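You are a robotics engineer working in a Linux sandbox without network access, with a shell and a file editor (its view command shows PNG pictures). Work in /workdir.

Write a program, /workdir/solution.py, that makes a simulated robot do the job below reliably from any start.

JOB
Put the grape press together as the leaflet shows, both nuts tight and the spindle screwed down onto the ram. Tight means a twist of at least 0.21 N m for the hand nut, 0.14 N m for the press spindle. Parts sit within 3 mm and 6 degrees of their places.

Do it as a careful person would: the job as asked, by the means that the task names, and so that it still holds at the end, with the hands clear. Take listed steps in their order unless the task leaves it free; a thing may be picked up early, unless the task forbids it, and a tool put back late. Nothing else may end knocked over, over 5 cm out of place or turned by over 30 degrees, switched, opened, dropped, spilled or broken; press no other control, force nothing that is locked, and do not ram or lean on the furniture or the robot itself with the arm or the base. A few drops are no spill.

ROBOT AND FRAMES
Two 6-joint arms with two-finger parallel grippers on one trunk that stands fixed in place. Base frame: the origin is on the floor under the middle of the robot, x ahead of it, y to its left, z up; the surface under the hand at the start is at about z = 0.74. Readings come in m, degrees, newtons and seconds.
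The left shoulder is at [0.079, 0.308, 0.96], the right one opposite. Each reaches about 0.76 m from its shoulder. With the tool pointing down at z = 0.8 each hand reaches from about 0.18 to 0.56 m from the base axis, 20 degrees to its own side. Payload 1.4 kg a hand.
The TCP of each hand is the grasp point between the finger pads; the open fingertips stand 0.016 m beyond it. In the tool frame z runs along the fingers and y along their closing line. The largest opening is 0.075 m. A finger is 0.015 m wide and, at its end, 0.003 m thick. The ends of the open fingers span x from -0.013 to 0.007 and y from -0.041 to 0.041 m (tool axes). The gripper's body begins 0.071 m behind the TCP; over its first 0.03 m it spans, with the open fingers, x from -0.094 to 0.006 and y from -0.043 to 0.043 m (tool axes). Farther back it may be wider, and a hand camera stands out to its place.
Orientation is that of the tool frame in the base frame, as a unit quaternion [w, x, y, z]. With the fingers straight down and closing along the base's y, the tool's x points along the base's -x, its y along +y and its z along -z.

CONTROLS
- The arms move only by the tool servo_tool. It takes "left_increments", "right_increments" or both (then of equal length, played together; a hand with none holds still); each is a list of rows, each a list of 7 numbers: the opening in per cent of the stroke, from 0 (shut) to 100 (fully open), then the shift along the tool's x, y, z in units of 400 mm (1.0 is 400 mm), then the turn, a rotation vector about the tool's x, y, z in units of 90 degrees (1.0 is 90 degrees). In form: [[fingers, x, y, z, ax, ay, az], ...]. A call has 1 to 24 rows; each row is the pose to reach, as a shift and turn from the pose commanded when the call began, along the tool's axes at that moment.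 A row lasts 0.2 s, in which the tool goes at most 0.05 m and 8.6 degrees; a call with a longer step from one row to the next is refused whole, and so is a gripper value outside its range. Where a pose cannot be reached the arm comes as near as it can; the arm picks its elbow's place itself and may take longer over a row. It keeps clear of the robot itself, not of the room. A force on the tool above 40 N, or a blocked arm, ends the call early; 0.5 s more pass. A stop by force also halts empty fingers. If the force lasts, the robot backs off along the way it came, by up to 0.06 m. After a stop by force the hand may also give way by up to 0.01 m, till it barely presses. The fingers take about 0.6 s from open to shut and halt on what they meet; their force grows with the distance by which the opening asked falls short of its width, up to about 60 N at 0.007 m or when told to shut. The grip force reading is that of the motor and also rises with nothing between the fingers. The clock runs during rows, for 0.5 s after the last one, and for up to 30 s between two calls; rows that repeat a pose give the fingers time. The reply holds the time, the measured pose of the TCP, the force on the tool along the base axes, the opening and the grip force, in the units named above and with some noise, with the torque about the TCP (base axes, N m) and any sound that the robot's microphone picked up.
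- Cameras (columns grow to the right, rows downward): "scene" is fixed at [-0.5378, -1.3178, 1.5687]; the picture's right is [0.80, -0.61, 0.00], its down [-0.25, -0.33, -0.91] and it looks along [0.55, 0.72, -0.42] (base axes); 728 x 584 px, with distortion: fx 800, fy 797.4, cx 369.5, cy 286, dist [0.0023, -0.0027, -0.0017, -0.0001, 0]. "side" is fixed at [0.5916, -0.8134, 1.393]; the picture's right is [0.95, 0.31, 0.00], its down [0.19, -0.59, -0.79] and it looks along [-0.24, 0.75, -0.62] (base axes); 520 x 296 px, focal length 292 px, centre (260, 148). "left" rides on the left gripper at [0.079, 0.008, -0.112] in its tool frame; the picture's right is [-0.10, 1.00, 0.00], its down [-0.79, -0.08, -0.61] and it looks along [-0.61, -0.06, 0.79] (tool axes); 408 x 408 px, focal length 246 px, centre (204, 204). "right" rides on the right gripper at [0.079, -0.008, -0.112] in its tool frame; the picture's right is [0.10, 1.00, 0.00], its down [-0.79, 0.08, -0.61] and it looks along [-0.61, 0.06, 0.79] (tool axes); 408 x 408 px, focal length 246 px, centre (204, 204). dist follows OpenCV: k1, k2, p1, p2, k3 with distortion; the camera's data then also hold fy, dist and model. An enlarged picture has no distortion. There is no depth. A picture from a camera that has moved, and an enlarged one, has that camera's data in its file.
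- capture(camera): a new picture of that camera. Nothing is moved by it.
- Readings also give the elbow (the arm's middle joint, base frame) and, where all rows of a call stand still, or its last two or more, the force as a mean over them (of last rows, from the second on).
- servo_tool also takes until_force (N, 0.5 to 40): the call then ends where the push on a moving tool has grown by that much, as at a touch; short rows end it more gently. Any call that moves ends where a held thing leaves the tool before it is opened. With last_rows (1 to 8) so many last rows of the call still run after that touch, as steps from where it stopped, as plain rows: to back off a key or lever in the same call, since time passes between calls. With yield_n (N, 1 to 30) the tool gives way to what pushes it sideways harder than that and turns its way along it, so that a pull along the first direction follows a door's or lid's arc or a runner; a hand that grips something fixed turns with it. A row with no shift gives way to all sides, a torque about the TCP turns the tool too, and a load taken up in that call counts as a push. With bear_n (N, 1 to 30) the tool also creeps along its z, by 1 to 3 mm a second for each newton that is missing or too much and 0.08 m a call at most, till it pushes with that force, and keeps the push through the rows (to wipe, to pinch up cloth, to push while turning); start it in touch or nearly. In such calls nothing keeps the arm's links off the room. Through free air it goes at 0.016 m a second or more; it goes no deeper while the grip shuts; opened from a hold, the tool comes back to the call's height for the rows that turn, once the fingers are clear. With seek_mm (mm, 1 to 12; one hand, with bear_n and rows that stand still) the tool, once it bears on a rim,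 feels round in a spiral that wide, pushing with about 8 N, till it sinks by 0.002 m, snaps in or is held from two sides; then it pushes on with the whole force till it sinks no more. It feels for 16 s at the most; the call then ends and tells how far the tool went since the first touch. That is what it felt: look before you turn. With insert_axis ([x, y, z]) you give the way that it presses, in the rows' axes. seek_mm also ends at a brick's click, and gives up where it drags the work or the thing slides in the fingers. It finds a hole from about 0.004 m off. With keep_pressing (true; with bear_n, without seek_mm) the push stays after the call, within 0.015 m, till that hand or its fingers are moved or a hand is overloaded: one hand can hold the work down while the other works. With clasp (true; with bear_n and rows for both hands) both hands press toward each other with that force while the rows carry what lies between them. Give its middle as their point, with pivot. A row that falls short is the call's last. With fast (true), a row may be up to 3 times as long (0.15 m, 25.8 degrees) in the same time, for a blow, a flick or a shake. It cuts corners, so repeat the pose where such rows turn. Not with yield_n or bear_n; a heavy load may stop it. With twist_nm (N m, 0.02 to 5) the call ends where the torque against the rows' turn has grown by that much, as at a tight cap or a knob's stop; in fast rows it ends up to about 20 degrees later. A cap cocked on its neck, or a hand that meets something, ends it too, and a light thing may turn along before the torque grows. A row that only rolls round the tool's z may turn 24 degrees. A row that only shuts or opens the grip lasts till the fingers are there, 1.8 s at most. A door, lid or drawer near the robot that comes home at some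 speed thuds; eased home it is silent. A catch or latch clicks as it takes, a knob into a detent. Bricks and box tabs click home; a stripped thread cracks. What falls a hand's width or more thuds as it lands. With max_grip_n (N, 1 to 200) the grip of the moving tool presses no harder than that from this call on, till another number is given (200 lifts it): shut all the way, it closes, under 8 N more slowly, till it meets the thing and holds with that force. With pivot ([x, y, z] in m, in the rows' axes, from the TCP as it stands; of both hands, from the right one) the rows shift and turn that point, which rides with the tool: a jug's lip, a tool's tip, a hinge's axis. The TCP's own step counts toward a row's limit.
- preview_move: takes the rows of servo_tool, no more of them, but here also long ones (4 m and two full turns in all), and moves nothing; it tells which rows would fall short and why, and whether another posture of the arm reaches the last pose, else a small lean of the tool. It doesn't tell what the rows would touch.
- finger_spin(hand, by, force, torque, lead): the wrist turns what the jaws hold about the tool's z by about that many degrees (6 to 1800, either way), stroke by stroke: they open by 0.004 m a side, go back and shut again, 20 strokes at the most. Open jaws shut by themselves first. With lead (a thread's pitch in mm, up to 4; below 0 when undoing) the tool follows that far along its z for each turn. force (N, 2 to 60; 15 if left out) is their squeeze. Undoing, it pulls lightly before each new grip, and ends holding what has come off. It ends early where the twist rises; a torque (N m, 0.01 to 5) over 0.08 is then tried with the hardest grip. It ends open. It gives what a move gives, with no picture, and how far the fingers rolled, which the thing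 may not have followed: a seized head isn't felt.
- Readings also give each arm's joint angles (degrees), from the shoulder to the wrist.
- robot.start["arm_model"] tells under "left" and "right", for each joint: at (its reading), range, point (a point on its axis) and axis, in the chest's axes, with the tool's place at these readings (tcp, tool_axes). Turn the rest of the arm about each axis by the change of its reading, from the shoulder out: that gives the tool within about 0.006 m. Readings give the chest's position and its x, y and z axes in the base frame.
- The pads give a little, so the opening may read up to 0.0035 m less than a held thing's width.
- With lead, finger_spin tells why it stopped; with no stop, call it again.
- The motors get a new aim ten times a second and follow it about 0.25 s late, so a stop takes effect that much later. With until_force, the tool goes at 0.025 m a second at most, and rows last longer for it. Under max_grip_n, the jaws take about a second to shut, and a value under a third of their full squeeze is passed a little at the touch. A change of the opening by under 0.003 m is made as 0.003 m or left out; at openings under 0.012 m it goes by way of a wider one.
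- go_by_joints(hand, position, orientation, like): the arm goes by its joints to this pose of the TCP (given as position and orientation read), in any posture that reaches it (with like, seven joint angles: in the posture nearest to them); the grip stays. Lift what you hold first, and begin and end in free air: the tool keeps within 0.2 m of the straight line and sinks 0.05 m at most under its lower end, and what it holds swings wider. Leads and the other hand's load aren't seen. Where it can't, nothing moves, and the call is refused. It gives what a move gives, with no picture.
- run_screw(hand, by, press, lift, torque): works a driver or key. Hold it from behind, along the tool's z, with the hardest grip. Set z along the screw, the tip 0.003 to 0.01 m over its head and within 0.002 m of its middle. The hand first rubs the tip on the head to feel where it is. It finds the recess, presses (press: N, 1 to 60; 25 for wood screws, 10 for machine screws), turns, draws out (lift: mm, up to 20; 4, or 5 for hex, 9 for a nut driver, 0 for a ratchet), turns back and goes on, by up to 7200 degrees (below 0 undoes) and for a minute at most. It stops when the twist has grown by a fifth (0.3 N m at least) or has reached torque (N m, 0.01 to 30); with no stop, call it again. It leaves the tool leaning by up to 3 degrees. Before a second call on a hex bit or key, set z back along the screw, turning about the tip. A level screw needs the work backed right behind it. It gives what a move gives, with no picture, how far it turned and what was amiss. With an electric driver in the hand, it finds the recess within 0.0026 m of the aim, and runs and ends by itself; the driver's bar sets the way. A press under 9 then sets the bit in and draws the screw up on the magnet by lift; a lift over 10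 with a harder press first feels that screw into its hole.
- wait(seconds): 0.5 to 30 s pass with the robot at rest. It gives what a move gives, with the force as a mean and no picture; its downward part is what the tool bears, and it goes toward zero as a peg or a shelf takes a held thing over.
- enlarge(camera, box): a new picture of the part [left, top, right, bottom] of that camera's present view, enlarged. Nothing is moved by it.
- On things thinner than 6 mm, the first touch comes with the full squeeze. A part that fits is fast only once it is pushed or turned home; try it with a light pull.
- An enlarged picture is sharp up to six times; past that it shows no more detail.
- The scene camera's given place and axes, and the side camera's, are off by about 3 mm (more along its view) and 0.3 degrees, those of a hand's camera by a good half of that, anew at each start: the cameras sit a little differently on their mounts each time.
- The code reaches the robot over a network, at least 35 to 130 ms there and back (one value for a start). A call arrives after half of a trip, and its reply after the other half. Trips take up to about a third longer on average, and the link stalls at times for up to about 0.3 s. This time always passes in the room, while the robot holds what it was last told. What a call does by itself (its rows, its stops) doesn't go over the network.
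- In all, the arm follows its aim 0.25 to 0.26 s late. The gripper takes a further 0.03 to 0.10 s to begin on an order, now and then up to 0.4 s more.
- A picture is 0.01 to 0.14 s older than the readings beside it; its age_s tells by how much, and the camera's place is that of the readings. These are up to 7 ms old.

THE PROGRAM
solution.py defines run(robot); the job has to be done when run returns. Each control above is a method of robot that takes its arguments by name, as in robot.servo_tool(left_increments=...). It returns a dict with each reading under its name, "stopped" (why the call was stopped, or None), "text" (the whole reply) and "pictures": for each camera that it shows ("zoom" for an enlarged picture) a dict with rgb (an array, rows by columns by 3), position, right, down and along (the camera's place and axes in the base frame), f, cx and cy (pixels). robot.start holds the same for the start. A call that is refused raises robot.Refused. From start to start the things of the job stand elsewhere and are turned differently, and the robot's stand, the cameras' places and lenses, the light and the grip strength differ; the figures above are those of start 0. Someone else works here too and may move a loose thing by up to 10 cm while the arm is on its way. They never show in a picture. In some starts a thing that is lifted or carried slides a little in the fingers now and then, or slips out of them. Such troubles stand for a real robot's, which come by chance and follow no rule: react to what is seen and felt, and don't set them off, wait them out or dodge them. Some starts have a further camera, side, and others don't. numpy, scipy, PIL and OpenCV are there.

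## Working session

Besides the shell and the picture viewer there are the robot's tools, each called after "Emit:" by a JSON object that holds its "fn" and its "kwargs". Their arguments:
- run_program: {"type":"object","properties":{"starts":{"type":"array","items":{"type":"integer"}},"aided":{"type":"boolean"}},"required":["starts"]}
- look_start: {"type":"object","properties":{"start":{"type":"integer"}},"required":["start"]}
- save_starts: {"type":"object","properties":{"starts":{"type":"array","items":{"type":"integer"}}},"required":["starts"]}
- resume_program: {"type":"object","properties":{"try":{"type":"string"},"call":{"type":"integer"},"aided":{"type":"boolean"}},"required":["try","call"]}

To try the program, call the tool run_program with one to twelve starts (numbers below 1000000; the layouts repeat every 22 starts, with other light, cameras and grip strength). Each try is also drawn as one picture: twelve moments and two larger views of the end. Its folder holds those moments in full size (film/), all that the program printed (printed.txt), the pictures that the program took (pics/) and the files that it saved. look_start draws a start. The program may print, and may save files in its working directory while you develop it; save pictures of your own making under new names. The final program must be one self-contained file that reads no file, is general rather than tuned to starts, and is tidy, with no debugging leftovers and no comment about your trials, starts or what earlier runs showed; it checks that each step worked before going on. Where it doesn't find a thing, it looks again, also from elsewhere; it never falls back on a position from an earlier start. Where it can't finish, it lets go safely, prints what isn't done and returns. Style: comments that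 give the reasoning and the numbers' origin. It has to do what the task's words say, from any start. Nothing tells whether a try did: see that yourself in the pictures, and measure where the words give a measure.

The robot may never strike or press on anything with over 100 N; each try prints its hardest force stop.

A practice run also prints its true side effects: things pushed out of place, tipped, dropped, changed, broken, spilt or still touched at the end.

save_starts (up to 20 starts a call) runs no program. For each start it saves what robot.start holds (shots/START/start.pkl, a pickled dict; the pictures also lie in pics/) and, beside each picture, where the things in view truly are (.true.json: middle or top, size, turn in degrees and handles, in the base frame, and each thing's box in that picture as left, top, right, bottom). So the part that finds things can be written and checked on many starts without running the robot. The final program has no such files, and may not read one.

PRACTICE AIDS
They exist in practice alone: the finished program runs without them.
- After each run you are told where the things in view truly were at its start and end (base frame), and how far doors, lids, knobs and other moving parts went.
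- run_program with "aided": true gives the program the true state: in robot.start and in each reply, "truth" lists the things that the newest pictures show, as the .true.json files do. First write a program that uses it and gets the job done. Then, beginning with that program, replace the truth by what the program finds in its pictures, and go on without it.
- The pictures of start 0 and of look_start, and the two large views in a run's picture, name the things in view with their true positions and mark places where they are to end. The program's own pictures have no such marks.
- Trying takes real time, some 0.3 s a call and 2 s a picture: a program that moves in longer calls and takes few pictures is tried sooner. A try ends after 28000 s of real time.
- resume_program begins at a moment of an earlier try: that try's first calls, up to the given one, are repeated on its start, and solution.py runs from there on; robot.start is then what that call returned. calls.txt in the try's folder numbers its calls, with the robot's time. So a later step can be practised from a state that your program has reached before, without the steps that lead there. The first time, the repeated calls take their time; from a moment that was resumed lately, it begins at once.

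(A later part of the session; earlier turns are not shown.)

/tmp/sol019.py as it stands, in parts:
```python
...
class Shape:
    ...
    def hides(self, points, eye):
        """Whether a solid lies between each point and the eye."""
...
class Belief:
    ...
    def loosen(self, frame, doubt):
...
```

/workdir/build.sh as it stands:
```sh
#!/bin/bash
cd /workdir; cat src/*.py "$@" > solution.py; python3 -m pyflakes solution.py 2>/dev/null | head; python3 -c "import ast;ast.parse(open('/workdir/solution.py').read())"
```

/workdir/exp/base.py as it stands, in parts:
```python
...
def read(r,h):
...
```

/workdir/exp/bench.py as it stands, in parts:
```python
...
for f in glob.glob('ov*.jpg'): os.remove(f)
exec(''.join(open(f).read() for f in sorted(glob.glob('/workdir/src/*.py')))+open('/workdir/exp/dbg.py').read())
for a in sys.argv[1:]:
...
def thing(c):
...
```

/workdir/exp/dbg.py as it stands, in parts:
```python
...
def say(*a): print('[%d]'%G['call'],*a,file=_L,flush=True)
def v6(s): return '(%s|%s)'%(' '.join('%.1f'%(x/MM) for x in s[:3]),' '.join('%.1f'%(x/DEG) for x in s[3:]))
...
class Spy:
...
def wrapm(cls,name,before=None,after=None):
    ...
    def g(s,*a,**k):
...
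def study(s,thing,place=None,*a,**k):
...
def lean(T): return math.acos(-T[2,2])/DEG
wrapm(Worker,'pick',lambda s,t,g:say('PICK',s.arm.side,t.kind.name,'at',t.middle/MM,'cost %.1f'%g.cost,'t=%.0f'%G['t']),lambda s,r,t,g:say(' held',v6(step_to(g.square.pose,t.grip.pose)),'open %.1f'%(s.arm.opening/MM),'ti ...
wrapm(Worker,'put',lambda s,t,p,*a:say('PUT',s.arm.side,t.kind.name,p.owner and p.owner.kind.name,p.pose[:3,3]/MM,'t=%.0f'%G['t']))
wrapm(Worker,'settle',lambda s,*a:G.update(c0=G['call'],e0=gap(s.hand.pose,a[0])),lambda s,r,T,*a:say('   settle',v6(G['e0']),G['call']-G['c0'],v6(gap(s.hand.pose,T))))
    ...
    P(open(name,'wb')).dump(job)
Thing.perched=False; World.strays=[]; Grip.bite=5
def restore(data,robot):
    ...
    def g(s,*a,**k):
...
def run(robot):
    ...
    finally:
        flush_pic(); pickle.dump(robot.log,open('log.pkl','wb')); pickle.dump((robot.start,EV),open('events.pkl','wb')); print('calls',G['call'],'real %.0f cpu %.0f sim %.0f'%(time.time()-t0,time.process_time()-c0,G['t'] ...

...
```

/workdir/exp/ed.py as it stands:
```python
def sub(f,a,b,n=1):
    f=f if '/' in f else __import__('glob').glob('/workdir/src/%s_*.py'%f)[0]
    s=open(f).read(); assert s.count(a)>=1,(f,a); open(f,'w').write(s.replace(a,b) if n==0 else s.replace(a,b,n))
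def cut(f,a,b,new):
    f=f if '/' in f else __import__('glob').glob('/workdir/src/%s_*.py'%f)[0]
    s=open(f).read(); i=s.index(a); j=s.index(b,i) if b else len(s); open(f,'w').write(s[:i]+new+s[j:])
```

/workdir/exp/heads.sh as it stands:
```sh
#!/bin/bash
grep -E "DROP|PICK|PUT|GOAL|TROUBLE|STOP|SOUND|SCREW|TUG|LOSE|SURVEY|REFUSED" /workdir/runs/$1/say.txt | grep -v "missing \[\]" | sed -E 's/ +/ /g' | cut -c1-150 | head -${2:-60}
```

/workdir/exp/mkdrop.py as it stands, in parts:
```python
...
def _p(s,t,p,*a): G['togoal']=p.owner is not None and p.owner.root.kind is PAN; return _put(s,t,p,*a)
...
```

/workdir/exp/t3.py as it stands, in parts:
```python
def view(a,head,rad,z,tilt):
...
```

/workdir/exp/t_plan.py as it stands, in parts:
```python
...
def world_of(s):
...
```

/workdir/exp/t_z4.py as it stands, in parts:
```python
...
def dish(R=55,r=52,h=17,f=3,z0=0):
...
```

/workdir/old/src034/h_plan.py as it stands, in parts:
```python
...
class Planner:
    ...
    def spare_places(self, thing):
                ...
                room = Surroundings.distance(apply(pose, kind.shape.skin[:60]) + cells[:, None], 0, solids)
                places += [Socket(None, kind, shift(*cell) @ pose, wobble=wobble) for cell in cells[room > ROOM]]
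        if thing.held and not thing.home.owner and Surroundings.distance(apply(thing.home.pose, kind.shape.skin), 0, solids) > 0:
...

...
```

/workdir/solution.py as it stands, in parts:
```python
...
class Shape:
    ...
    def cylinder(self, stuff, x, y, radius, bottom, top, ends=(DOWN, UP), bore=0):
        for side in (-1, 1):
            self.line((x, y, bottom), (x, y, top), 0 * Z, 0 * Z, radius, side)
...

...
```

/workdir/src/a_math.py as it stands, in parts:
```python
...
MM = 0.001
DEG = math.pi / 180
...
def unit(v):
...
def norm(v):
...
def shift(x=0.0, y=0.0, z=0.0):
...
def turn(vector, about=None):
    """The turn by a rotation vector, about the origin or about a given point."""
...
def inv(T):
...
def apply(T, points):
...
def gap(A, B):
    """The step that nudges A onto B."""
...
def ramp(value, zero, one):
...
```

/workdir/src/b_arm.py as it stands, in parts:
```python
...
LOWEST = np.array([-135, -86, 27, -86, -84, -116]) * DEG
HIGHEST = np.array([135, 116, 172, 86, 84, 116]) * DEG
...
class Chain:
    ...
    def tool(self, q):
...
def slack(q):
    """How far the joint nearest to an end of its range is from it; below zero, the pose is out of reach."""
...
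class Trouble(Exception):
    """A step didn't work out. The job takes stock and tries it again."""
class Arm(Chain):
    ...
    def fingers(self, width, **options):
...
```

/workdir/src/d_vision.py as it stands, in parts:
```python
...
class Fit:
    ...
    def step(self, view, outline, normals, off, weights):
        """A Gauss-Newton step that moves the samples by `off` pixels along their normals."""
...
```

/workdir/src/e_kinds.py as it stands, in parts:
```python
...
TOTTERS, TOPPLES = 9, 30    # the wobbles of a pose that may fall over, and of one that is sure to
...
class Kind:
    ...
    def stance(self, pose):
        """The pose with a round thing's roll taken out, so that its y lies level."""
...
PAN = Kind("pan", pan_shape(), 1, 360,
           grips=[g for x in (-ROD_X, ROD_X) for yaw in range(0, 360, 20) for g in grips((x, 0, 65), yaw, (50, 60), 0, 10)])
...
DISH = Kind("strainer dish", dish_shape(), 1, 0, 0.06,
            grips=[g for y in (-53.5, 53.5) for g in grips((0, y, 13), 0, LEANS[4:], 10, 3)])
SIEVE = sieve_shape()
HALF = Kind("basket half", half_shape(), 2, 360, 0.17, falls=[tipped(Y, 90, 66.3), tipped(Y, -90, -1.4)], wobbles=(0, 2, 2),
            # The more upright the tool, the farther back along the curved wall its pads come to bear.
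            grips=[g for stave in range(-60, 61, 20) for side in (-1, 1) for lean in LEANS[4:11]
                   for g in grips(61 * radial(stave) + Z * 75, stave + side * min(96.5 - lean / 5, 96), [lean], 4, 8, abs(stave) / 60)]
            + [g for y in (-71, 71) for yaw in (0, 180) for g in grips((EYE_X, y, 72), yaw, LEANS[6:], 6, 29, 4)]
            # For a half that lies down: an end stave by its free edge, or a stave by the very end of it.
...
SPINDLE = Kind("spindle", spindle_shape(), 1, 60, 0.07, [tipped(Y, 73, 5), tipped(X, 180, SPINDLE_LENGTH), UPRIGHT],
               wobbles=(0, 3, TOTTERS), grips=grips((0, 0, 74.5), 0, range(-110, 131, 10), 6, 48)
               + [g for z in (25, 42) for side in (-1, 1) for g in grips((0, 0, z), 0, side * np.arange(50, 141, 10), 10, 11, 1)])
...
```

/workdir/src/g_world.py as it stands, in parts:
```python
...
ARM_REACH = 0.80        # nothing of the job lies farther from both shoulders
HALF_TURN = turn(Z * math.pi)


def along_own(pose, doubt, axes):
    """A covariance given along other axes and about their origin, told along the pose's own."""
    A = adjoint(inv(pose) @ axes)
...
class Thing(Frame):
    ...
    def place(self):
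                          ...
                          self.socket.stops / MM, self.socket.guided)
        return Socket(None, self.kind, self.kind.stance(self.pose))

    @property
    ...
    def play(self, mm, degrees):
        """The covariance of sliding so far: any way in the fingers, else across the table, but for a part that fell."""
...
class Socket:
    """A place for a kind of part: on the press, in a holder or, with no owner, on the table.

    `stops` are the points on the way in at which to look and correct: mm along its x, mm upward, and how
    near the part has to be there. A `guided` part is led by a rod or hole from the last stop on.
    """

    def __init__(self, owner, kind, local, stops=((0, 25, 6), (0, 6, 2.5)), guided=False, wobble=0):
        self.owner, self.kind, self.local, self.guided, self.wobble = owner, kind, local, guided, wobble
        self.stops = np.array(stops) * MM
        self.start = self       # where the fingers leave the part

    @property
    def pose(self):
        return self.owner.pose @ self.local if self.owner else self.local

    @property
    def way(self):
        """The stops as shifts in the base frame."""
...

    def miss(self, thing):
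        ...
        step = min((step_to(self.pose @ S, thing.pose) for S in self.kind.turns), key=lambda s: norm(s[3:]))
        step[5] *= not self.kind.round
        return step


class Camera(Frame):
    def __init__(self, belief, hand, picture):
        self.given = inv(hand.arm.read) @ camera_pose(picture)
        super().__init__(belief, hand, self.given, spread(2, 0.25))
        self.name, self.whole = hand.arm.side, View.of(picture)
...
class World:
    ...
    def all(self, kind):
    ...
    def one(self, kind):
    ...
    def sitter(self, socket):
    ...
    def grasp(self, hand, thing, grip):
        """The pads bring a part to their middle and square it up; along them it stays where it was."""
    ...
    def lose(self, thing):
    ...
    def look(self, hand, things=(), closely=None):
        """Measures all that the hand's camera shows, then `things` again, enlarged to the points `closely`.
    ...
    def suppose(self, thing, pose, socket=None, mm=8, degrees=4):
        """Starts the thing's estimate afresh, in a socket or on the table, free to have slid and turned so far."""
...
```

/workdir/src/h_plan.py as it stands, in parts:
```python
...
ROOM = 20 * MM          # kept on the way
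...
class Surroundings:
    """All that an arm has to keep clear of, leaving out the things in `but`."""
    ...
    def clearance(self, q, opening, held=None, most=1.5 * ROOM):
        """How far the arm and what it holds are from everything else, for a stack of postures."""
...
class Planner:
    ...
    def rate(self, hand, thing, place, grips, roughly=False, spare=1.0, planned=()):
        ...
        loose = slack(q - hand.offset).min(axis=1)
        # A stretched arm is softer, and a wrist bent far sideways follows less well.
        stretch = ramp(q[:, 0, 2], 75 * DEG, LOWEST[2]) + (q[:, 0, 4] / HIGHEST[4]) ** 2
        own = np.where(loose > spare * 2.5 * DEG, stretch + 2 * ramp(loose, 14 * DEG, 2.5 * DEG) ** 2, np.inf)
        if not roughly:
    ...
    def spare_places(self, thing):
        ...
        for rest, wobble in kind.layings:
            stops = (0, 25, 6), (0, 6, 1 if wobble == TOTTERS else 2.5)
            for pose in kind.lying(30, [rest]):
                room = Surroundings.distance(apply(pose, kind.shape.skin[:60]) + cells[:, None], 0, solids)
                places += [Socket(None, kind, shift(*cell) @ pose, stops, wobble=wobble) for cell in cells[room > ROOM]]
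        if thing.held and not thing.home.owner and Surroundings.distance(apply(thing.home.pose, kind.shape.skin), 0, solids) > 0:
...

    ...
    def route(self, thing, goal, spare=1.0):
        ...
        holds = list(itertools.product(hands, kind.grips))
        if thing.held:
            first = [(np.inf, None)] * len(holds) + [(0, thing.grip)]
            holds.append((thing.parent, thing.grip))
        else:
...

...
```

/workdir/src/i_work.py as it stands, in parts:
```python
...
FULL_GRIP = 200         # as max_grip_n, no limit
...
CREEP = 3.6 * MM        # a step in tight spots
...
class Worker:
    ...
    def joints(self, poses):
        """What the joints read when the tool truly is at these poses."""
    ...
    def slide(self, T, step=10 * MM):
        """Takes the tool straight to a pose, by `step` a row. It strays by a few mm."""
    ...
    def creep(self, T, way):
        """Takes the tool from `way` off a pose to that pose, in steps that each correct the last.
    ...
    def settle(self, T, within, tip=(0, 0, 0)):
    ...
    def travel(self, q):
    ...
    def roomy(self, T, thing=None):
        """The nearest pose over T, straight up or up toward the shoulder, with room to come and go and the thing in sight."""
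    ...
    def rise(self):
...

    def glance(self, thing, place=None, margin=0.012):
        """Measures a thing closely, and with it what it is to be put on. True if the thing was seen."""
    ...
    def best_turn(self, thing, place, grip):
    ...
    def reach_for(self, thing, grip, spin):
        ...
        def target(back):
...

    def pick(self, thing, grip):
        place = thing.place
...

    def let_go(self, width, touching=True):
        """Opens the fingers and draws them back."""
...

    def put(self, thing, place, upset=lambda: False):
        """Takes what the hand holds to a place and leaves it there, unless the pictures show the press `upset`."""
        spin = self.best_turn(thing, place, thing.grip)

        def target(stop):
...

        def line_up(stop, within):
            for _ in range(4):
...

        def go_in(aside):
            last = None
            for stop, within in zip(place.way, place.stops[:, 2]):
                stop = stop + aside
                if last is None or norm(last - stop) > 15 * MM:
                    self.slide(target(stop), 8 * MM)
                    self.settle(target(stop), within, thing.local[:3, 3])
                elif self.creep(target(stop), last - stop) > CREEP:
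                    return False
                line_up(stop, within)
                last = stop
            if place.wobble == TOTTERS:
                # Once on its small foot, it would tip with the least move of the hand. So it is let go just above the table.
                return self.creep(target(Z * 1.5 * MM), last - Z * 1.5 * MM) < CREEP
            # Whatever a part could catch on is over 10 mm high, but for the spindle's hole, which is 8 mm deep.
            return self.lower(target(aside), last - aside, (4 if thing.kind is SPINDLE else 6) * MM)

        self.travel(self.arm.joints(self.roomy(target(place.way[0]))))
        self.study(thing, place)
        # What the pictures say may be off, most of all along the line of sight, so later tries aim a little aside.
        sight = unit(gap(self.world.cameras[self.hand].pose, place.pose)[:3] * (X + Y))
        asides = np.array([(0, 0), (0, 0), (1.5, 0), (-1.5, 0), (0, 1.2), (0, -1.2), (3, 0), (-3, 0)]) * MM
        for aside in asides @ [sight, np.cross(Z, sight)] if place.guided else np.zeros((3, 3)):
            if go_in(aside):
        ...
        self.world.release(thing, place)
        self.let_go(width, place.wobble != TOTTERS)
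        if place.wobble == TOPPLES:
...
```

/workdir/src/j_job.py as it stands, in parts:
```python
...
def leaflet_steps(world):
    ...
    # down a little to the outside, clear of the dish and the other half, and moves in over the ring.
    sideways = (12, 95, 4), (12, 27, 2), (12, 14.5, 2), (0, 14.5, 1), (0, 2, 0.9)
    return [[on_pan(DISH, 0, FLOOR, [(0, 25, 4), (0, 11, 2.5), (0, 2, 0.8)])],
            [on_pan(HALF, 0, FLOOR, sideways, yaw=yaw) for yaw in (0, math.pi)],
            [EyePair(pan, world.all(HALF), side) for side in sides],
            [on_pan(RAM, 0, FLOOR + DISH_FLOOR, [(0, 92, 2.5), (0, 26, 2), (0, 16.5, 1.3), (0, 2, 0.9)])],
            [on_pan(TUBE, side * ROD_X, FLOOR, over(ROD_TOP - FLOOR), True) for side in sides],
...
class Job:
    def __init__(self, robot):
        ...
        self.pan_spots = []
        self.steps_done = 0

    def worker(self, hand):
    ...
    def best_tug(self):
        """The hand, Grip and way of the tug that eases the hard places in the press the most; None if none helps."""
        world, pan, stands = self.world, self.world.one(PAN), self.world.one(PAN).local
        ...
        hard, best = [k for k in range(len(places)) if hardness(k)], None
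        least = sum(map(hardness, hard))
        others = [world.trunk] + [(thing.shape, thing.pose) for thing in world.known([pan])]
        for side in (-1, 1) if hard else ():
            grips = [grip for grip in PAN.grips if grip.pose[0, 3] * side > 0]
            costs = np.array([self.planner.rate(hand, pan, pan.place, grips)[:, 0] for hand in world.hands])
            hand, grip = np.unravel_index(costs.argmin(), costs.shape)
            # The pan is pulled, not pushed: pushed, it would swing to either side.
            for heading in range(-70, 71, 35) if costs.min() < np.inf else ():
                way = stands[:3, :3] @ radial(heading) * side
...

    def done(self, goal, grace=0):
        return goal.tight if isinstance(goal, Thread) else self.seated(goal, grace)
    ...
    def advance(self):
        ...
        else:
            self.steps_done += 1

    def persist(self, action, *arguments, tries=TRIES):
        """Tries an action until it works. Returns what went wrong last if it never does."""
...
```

```bash
cd /workdir; python3 - <<'E'
exec(open('/workdir/exp/ed.py').read())
# --- sockets
sub('g','''    near the part has to be there. A `guided` part is led by a rod or hole from the last stop on.
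    """

    def __init__(self, owner, kind, local, stops=((0, 25, 6), (0, 6, 2.5)), guided=False, wobble=0):
        self.owner, self.kind, self.local, self.guided, self.wobble = owner, kind, local, guided, wobble
        self.stops = np.array(stops) * MM
        self.start = self       # where the fingers leave the part
''','''    near the part has to be there. A `guided` part is led by a rod or hole from the last stop on.
    """

    def __init__(self, owner, kind, local, stops=((0, 25, 6), (0, 6, 2.5)), guided=False, wobble=0):
        self.owner, self.kind, self.local, self.guided, self.wobble = owner, kind, local, guided, wobble
        self.stops = np.array([*stops, *[(0, HOVER, 1.2)] * (wobble == TOTTERS)]) * MM
        self.start = self       # where the fingers leave the part

    @property
    def hovers(self):
        return self.stops[-1, 1] < 2 * HOVER * MM
''')
sub('g','''HALF_TURN = turn(Z * math.pi)
''','''HALF_TURN = turn(Z * math.pi)
# Pressed onto its seat, a part slides by 1 to 3 mm as the soft wrist gives way, and one with a small foot
# tips. Where that matters, it is let go this many mm above the seat.
HOVER = 1.2
''')
sub('g','''        return Socket(None, self.kind, self.kind.stance(self.pose))
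''','''        wobble = next((wobble for rest, wobble in self.kind.layings if min(rest[2, 2], self.pose[2, 2]) > 0.98), 0)
        return Socket(None, self.kind, self.kind.stance(self.pose), wobble=wobble)
''')
sub('g','''        step[5] *= not self.kind.round
        return step
''','''        step[5] *= not self.kind.round
        return step

    def near(self, thing):
        """Whether the thing stands on this seat, so that it only has to be shifted a little."""
        miss = self.miss(thing)
        return self.hovers and norm(miss[:2]) < 7 * MM and miss[2] < 4 * MM and norm(miss[3:5]) < 4 * DEG
''')
sub('h','''            stops = (0, 25, 6), (0, 6, 1 if wobble == TOTTERS else 2.5)
''','')
sub('h','shift(*cell) @ pose, stops, wobble=wobble)','shift(*cell) @ pose, wobble=wobble)')
sub('h','''        # A stretched arm is softer, and a wrist bent far sideways follows less well.
        stretch = ramp(q[:, 0, 2], 75 * DEG, LOWEST[2]) + (q[:, 0, 4] / HIGHEST[4]) ** 2
''','''        # A stretched arm is softer, a nearly straight one bobs up and down, and a wrist bent far sideways follows less well.
        stretch = ramp(q[:, 0, 2], 75 * DEG, LOWEST[2]) + (q[:, 0, 4] / HIGHEST[4]) ** 2
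        stretch += 2 * place.guided * ramp(q[..., 2].min(axis=1), 38 * DEG, 28 * DEG)
''')
# --- worker
cut('i','    def pick(self, thing, grip):','    def let_go(','''    def grasp(self, thing, grip):
        self.reach_for(thing, grip, self.best_turn(thing, thing.place, grip))
        self.arm.fingers(0, max_grip_n=FULL_GRIP)
        if abs(self.arm.opening - grip.square.width + 1.5 * MM) > 5 * MM:
            self.let_go(grip.width)
            if not thing.socket:
                self.world.lose(thing)
            raise Trouble(f"the fingers didn't shut on the {thing.kind.name} as they should")
        self.world.grasp(self.hand, thing, grip.square)
        self.gripped = self.arm.opening

    def pick(self, thing, grip):
        place = thing.place
        self.grasp(thing, grip)
        start, last = self.hand.pose, 0 * Z
        for stop in place.way[::-1] if place.owner and not place.guided else place.way[:1]:
            if norm(stop - last) < 15 * MM:
                self.creep(shift(*stop) @ start, last - stop)
            else:
                self.slide(shift(*stop) @ start, 8 * MM)
            last = stop
        self.rise()
        self.glance(thing)

''')
sub('i','''    def put(self, thing, place, upset=lambda: False):
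        """Takes what the hand holds to a place and leaves it there, unless the pictures show the press `upset`."""
''','''    def put(self, thing, place, upset=lambda: False, bias=0 * Z):
        """Takes what the hand holds to a place, or `bias` off it, and leaves it there unless the pictures show the press `upset`."""
''')
cut('i','        def go_in(aside):','        # What the pictures say may be off','''        def go_in(aside):
            stops, last = list(zip(place.way + aside, place.stops[:, 2])), None
            if place.near(thing):
                stops, last = stops[-1:], gap(target(0 * Z), self.hand.pose)[:3]
            for stop, within in stops:
                if last is None or norm(last - stop) > 15 * MM:
                    self.slide(target(stop), 8 * MM)
                    self.settle(target(stop), within, thing.local[:3, 3])
                elif self.creep(target(stop), last - stop) > CREEP:
                    return False
                line_up(stop, within)
                last = stop
            # Whatever a part could catch on is over 10 mm high, but for the spindle's hole, which is 8 mm deep.
            return place.hovers or self.lower(target(aside), last - aside, (4 if thing.kind is SPINDLE else 6) * MM)

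        if not place.near(thing):
            self.travel(self.arm.joints(self.roomy(target(place.way[0]))))
        self.study(thing, place)
''')
sub('i','else np.zeros((3, 3)):','else [bias] * 3:')
sub('i','self.let_go(width, place.wobble != TOTTERS)','self.let_go(width, not place.hovers)')
sub('i','''    def glance(self, thing''','''    def overlook(self, thing):
        """The posture that looks down on a thing most steeply, and its lean; None if there is none."""
        x, y, _ = thing.middle - self.arm.base
        around, camera = Surroundings(self.world, self.hand), self.world.cameras[self.hand].local
        for lean, distance in itertools.product(range(-5, 41, 5), (0.26, 0.3, 0.34)):
            T = turn(Z * math.atan2(y, x)) @ turn(Y * (180 - lean) * DEG)
            # High in the picture, the line of sight is steepest.
            q = self.arm.joints(shift(*thing.middle - apply(T @ camera, unit((0, -0.45, 1)) * distance)) @ T)
            if slack(q - self.hand.offset) > 4 * DEG and around.clearance(q[None], self.arm.opening)[0] > ROOM:
                return q, lean
        return None

    def glance(self, thing''')
# --- job
sub('j','(0, 14.5, 1), (0, 2, 0.9)','(0, 14.5, 1), (0, HOVER, 0.9)')
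sub('j','(0, 11, 2.5), (0, 2, 0.8)','(0, 11, 2.5), (0, HOVER, 0.8)')
sub('j','(0, 16.5, 1.3), (0, 2, 0.9)','(0, 16.5, 1.3), (0, HOVER, 0.9)')
sub('j','''            if thing.held:
                worker.put(thing, place, self.upset)
''','''            if not thing.held and place is goal and goal.near(thing):
                worker.grasp(thing, grip)
            if thing.held:
                worker.put(thing, place, self.upset)
''')
sub('j','for heading in range(-70, 71, 35) if costs.min() < np.inf else ():','for heading in (-70, -35, 35, 70) if costs.min() < np.inf else ():')
sub('j','''            # The pan is pulled, not pushed: pushed, it would swing to either side.
''','''            # The pan is pulled, since pushed it would swing to either side; and aslant, since it turns more easily than it slides.
''')
sub('j','''    def done(self, goal, grace=0):''','''    def centre_dish(self):
        """Looks into the basket. If the dish has been pushed aside, the half next to it pushes it back; then True."""
        (seat,), dish = self.steps[0], self.world.one(DISH)
        views = [(*view, hand) for hand, worker in self.workers.items() if (view := worker.overlook(dish))]
        if not views or self.pushes == 3:
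            return False
        q, _, hand = min(views, key=lambda view: view[1])
        worker = self.worker(hand)
        worker.travel(q)
        self.world.belief.loosen(dish, dish.play(1.5, 0))
        if not worker.glance(dish, seat, 0.025) or norm(seat.miss(dish)[:2]) < 2.2 * MM:
            return False
        self.pushes += 1
        away = unit(gap(seat.pose, dish.pose)[:3] * (X + Y))
        goal = max(self.steps[1], key=lambda goal: goal.pose[:3, 0] @ away)
        route = self.best_route([self.world.sitter(goal)], goal)
        if route and route[-1] is goal:
            half, hand, grip, _ = route
            worker = self.worker(hand)
            worker.grasp(half, grip)
            # The dish has 2.3 mm of play in the basket, so this leaves it 1.3 mm off at the most.
            worker.put(half, goal, bias=-1 * MM * away)
        return True

    def done(self, goal, grace=0):''')
sub('j','''        else:
            self.steps_done += 1
''','''        elif self.steps_done != 1 or not self.centre_dish():
            self.steps_done += 1
''')
sub('j','        self.steps_done = 0\n','        self.steps_done = self.pushes = 0\n')
# --- dev hooks
sub('/workdir/exp/dbg.py',"wrapm(Worker,'pick',lambda s,t,g:say('PICK',s.arm.side,t.kind.name,'at',t.middle/MM,'cost %.1f'%g.cost,'t=%.0f'%G['t']),lambda","wrapm(Worker,'grasp',lambda s,t,g:say('PICK',s.arm.side,t.kind.name,'at',t.middle/MM,'cost %.1f'%g.cost,'t=%.0f'%G['t']))\nwrapm(Job,'centre_dish',None,lambda s,r:say('DISH',r,v6(s.steps[0][0].miss(s.world.one(DISH)))))\nwrapm(Worker,'pick',None,lambda")
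sub('/workdir/exp/dbg.py',"wrapm(Worker,'put',lambda s,t,p,*a:","wrapm(Worker,'put',lambda s,t,p,*a,**k:")
sub('/workdir/exp/dbg.py',"Thing.perched=False;","Job.pushes=0; Thing.perched=False;")
sub('/workdir/exp/dbg.py',"print('calls',G['call'],","import resource; print('%d MB'%(resource.getrusage(0).ru_maxrss/1024),'calls',G['call'],")
sub('/workdir/exp/heads.sh','DROP|','DROP|DISH|')
E
cat exp/t_plan.py | head -50; cat exp/mkdrop.py
```

```text
exec(open('/workdir/exp/t_det.py').read().split('class Fake')[0])
def truth(s):
    T={}
    for k in (s,s+22):
        for f in glob.glob(f'/workdir/shots/{k}/pics/*.true.json'):
            for x in json.load(open(f))['things']:
                if not any(t['name']==x['name'] and norm(np.subtract(t['centre'],x['centre']))<.02 for t in T.values()): T[len(T)]=x
    return list(T.values())
def pose_of(t):
    kind=NAMES[t['name']]; c=np.array(CEN[kind])*MM if kind in CEN else kind.shape.middle
    rest=min(kind.rests,key=lambda r:abs(math.acos(np.clip(r[2,2],-1,1))/DEG-t['tilt']))
    P=turn(Z*t['yaw']*DEG)@rest
    d=np.array(t['centre'])-apply(P,c); d[2]=TABLE
    return shift(*d)@P
class R: pass
def world_of(s):
    r=R(); r.start=pickle.load(open(f'/workdir/shots/{s}/start.pkl','rb')); w=World(r)
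    park=np.array([50,-14.46,107.1,77.36,0,0])*DEG
    for h in w.hands: h.arm.q=park*[h.arm.sign,1,1,1,1,1]
    T=sorted(truth(s),key=lambda t:KINDS.index(NAMES[t['name']]))
    for t in T:
        kind=NAMES[t['name']]; th=next(x for x in w.all(kind) if not x.known); P=pose_of(t); so=None
        if 45<t['tilt']<120:
            V=[(View.of(p),camera_pose(p)) for k in (s,s+22) for c,p in pickle.load(open(f'/workdir/shots/{k}/start.pkl','rb'))['pictures'].items() if c in('side','scene')]
            def sc(Q): return sum((lambda e,c:(e+c).max())(*scan(v,kind.shape,inv(C)@Q,3)) for v,C in V)
            P=max((pose_of(dict(t,yaw=y)) for y in range(0,360,6)),key=sc)
        if kind is TUBE:
            P[2,3]=TABLE+.016
            if w.one(TUBE_STAND).known: so=min(w.racks[:2],key=lambda r:norm(r.pose[:3,3]-P[:3,3]))
        w.suppose(th,P,so); th.found=True
    if not w.one(LEAFLET).known:
        p=w.one(PAN).pose[:3,3]; H=w.one(HOLDER)
    return w
if __name__=='__main__':
  for s in map(int,sys.argv[1:]):
    w=world_of(s); pl=Planner(w); out=[]; t0=time.time(); pan=w.one(PAN)
    for step in leaflet_steps(w):
        for goal in sorted(step, key=lambda goal: -apply(goal.pose, goal.kind.shape.middle)[0]):
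            thread=goal; goal=getattr(goal,"start",goal)
            def cost(t):
                try: return pl.route(t,goal)[3]
                except Trouble: return 1e9
            c=[t for t in w.all(goal.kind) if t.root is not pan]
            th=min(c,key=lambda t:cost(t) if t.known else 2e9) if len(c)>1 else c[0]; o=''
            if not th.known: out.append('?'); continue
            try:
                for leg in range(4):
                    hand,g,place,c=pl.route(th,goal); lean=math.atan2(-(inv(placed(0,0,0,0))@g.pose)[:3,0]@Z,-g.pose[2,2])/DEG
                    o+='%s%d%s%s'%(hand.arm.side[0],round(lean),'m'*(g.square is not g),'/%.1f'%c if not leg else '')+(' ' if place is goal else 'r>' if place.owner else '>' if place.pose[2,2]>.99 else '_>')
                    w.suppose(th,place.pose,place if place.owner else None)
# mkdrop.py START:kinds ... -> exp/drop.py, which lets these kinds of parts fall once, late in their carry
import sys,pickle
plan={}
for a in sys.argv[1:]:
    s,k=a.split(':'); st=pickle.load(open('/workdir/shots/%s/start.pkl'%s,'rb')); plan[tuple(round(x,2) for x in list(st['left_position'])+list(st['right_position']))]=k.split(',')
open('/workdir/exp/drop.py','w').write('''
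PLAN=%r
_tv=Worker.travel; _put=Worker.put; DROPPED=[]
def _p(s,t,p,*a): G['togoal']=p.owner is not None and p.owner.root.kind is PAN; return _put(s,t,p,*a)
Worker.put=_p
def _t(s,q):
    st=s.world.robot.start; me=np.r_[st['left_position'],st['right_position']]; kinds=next((v for k,v in PLAN.items() if norm(me-k)<.02),[]); t=s.held
    if not(t and G.pop('togoal',0) and any(k in t.kind.name for k in kinds) and t not in DROPPED): return _tv(s,q)
    DROPPED.append(t); s.parked=False; rng=np.random.default_rng(int(abs(me).sum()*1e4)+len(DROPPED))
    way=[s.hand.q]+Surroundings(s.world,s.hand).path(q,max(s.arm.opening,s.arm.width),t)
    cum=np.r_[0,np.cumsum(lengths(np.diff(s.arm.tool(np.array(way))[:,:3,3],axis=0)))]; at=max(0.01,cum[-1]-rng.uniform(0.02,0.2))
    for v in [w for w,c in zip(way,cum) if 0<c<at]+[np.array([np.interp(at,cum,c) for c in np.array(way).T])]: s.arm.follow(np.linspace(s.hand.q,v,8)[1:]-s.hand.offset)
    say('DROP',t.kind.name,t.middle/MM,'of',np.round(cum[-1]/MM),np.round(at/MM)); print('DROP',G['call'],t.kind.name)
    s.arm.fingers(s.arm.opening+14*MM); s.world.robot.wait(seconds=1); raise Trouble('dropped')
Worker.travel=_t
'''%plan)
print(plan)
```

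```bash
cd /workdir; export OMP_NUM_THREADS=1 OPENBLAS_NUM_THREADS=1; python3 - <<'E'
exec(open('/workdir/exp/ed.py').read())
sub('j','(0, 16.5, 1.3)','(0, 16, 1.3)')
cut('i','        def line_up(stop, within):','        def go_in(','''        def error(stop):
            off = gap(self.hand.pose @ inv(thing.grip.pose), shift(*stop) @ place.pose @ spin)
            return max(norm(off[:2]), abs(off[2]) / 2, thing.shape.radius * abs(off[5]), 0.04 * norm(off[3:]))

        def line_up(stop, within):
            for _ in range(4):
                self.study(thing, place)
                if upset():
                    raise Trouble("a part has been pushed out of its place")
                if (seen := error(stop)) < within:
                    break
                self.settle(target(stop), 0.8 * within, thing.local[:3, 3])
                # Over a short way the readings are as good as another look.
                if seen < 2.6 * within and error(stop) < 1.4 * within:
                    break

''')
sub('/workdir/exp/mkdrop.py','def _p(s,t,p,*a): G','def _p(s,t,p,*a,**k): G'); sub('/workdir/exp/mkdrop.py','return _put(s,t,p,*a)','return _put(s,t,p,*a,**k)')
E
cat exp/t_tug.py | head -30; (python3 exp/t_tug.py 2 5 0 1 6 7 12 13 14 > /tmp/tug.txt 2>&1 &); cat > /tmp/ov.py <<'E'
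exec(open('/workdir/exp/t_plan.py').read().split("if __name__")[0])
for s in range(20):
    w=world_of(s); pl=Planner(w); pan=w.one(PAN); st=leaflet_steps(w)
    w.suppose(w.one(DISH),st[0][0].pose,st[0][0]); w.one(DISH).found=True
    for h,g in zip(w.all(HALF),st[1]): w.suppose(h,g.pose,g); h.found=True
    o=[]
    for h in w.hands:
        v=Worker(w,pl,h).overlook(w.one(DISH))
        if v:
            C=h.arm.tool(v[0])@w.cameras[h].local; P=apply(w.one(DISH).pose,SIEVE.points); hid=np.zeros(len(P),bool)
            for t in w.all(HALF)+[pan]: hid|=t.shape.hides(apply(inv(t.pose),P),apply(inv(t.pose),C[:3,3]))
            o.append('%s %d vis %.2f'%(h.arm.side[0],v[1],1-hid.mean()))
    print(s,o,end='; ')
E
python3 /tmp/ov.py; sleep 45; cat /tmp/tug.txt | cut -c1-200
```

```text
exec(open('/workdir/exp/t_plan.py').read().split("if __name__")[0])
for s in map(int,sys.argv[1:]):
    w=world_of(s); job=Job(w.robot); job.world=w; job.planner=Planner(w); job.steps=leaflet_steps(w); pan=w.one(PAN); t0=time.time()
    if not pan.known: continue
    places=[g.start for st in job.steps for g in st]
    H=lambda: ' '.join('%.1f'%min(job.planner.rate(h,w.one(p.kind),p,p.kind.grips,planned=places[:k]).min() for h in w.hands) for k,p in enumerate(places))
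    o=H(); p0=pan.pose[:3,3].copy()
    for i in range(2):
        t=job.best_tug() if norm(pan.pose[:3,3]-p0)<.018 else None
        if not t: break
        pan.local=dragged(pan.local,(pan.pose@t[1].pose)[:3,3],t[2]*.028); o+='\n    %s %s -> %s %s'%(t[0].arm.side,t[2][:2].round(1),((pan.pose[:3,3]-p0)/MM)[:2].round(),H())
    print(s,'%.0fs'%(time.time()-t0),p0[:2].round(2),o,flush=True)
0 ['l 10 vis 0.91', 'r 20 vis 0.55']; 1 ['l 0 vis 1.00', 'r 25 vis 0.33']; 2 ['l 15 vis 0.76', 'r 30 vis 0.13']; 3 ['l 10 vis 0.91', 'r 25 vis 0.33']; 4 ['l 0 vis 1.00', 'r 5 vis 1.00']; 5 ['l 20 vis 0.56', 'r 35 vis 0.00']; 6 ['l 5 vis 1.00', 'r 35 vis 0.00']; 7 ['l -5 vis 1.00', 'r 10 vis 0.91']; 8 ['l 5 vis 1.00', 'r 30 vis 0.11']; 9 ['l 5 vis 1.00', 'r 35 vis 0.00']; 10 ['l 0 vis 1.00', 'r 15 vis 0.76']; 11 ['l 0 vis 1.00', 'r 15 vis 0.74']; 12 ['l 0 vis 1.00', 'r 20 vis 0.55']; 13 ['l 10 vis 0.91', 'r 10 vis 0.91']; 14 ['l 15 vis 0.74', 'r 5 vis 1.00']; 15 ['l -5 vis 1.00', 'r 30 vis 0.13']; 16 ['l 10 vis 0.91', 'r 20 vis 0.54']; 17 ['l -5 vis 1.00', 'r 20 vis 0.55']; 18 ['l 5 vis 1.00', 'r 10 vis 0.91']; 19 ['l 15 vis 0.74', 'r 15 vis 0.76']; 2 6s [0.55 0.16] 2.3 0.9 1.3 4.2 2.4 0.3 2.5 0.5 0.3 1.9 0.1 0.1
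    right [-0.8  0.7] -> [-23.   8.] 2.2 0.7 1.2 2.0 2.0 0.2 2.5 0.5 0.3 1.8 0.0 0.1
5 8s [0.58 0.15] 3.1 1.1 1.2 1.6 2.2 0.4 0.6 2.3 inf 0.5 0.7 0.1
    left [-0.9  0.4] -> [-9. 11.] 2.8 1.1 1.3 1.5 2.1 0.3 0.5 2.3 3.8 0.4 0.7 0.1
    left [-0.7  0.7] -> [-18.  34.] 2.3 1.1 1.2 1.4 2.0 0.3 0.5 2.4 0.8 0.4 0.8 0.1
0 5s [0.48 0.04] 2.4 1.1 1.1 1.3 1.6 0.2 0.5 0.5 0.6 0.2 0.4 0.1
1 5s [0.43 0.2 ] 2.2 0.9 0.5 1.2 1.4 0.1 0.5 0.5 0.1 0.0 0.2 0.1
6 4s [0.49 0.24] 2.5 1.1 0.9 1.2 1.6 0.1 0.5 0.5 0.5 0.2 0.3 0.1
7 7s [0.34 0.08] 2.2 0.6 0.4 1.2 1.2 0.0 0.5 0.5 0.0 0.0 0.2 0.1
12 6s [0.41 0.15] 2.2 1.1 0.4 1.3 1.2 0.0 0.5 0.5 0.1 0.0 0.3 2.2
13 5s [0.44 0.01] 2.2 0.5 1.1 1.3 1.5 0.2 2.1 0.5 0.3 0.8 0.1 0.1
```

```bash
cd /workdir; python3 - <<'E'
exec(open('/workdir/exp/ed.py').read())
sub('j','''        least = sum(map(hardness, hard))
''','''        least = sum(map(hardness, hard))
        if least < (0.1 if self.pan_spots else 1.5):
            return None
''')
sub('j','for side in (-1, 1) if hard else ():','for side in (-1, 1):')
sub('j','None if none helps."""','None if none is worth it."""')
E
python3 exp/mkdrop.py 6:bar 12:tube,nut 13:ram,spindle; ./build.sh exp/dbg.py exp/drop.py
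```

```text
{(0.24, 0.49, 1.02, 0.28, -0.43, 0.96): ['bar'], (0.36, 0.22, 0.96, 0.32, -0.09, 0.96): ['tube', 'nut'], (0.29, 0.43, 0.96, 0.34, -0.21, 0.96): ['ram', 'spindle']}
```

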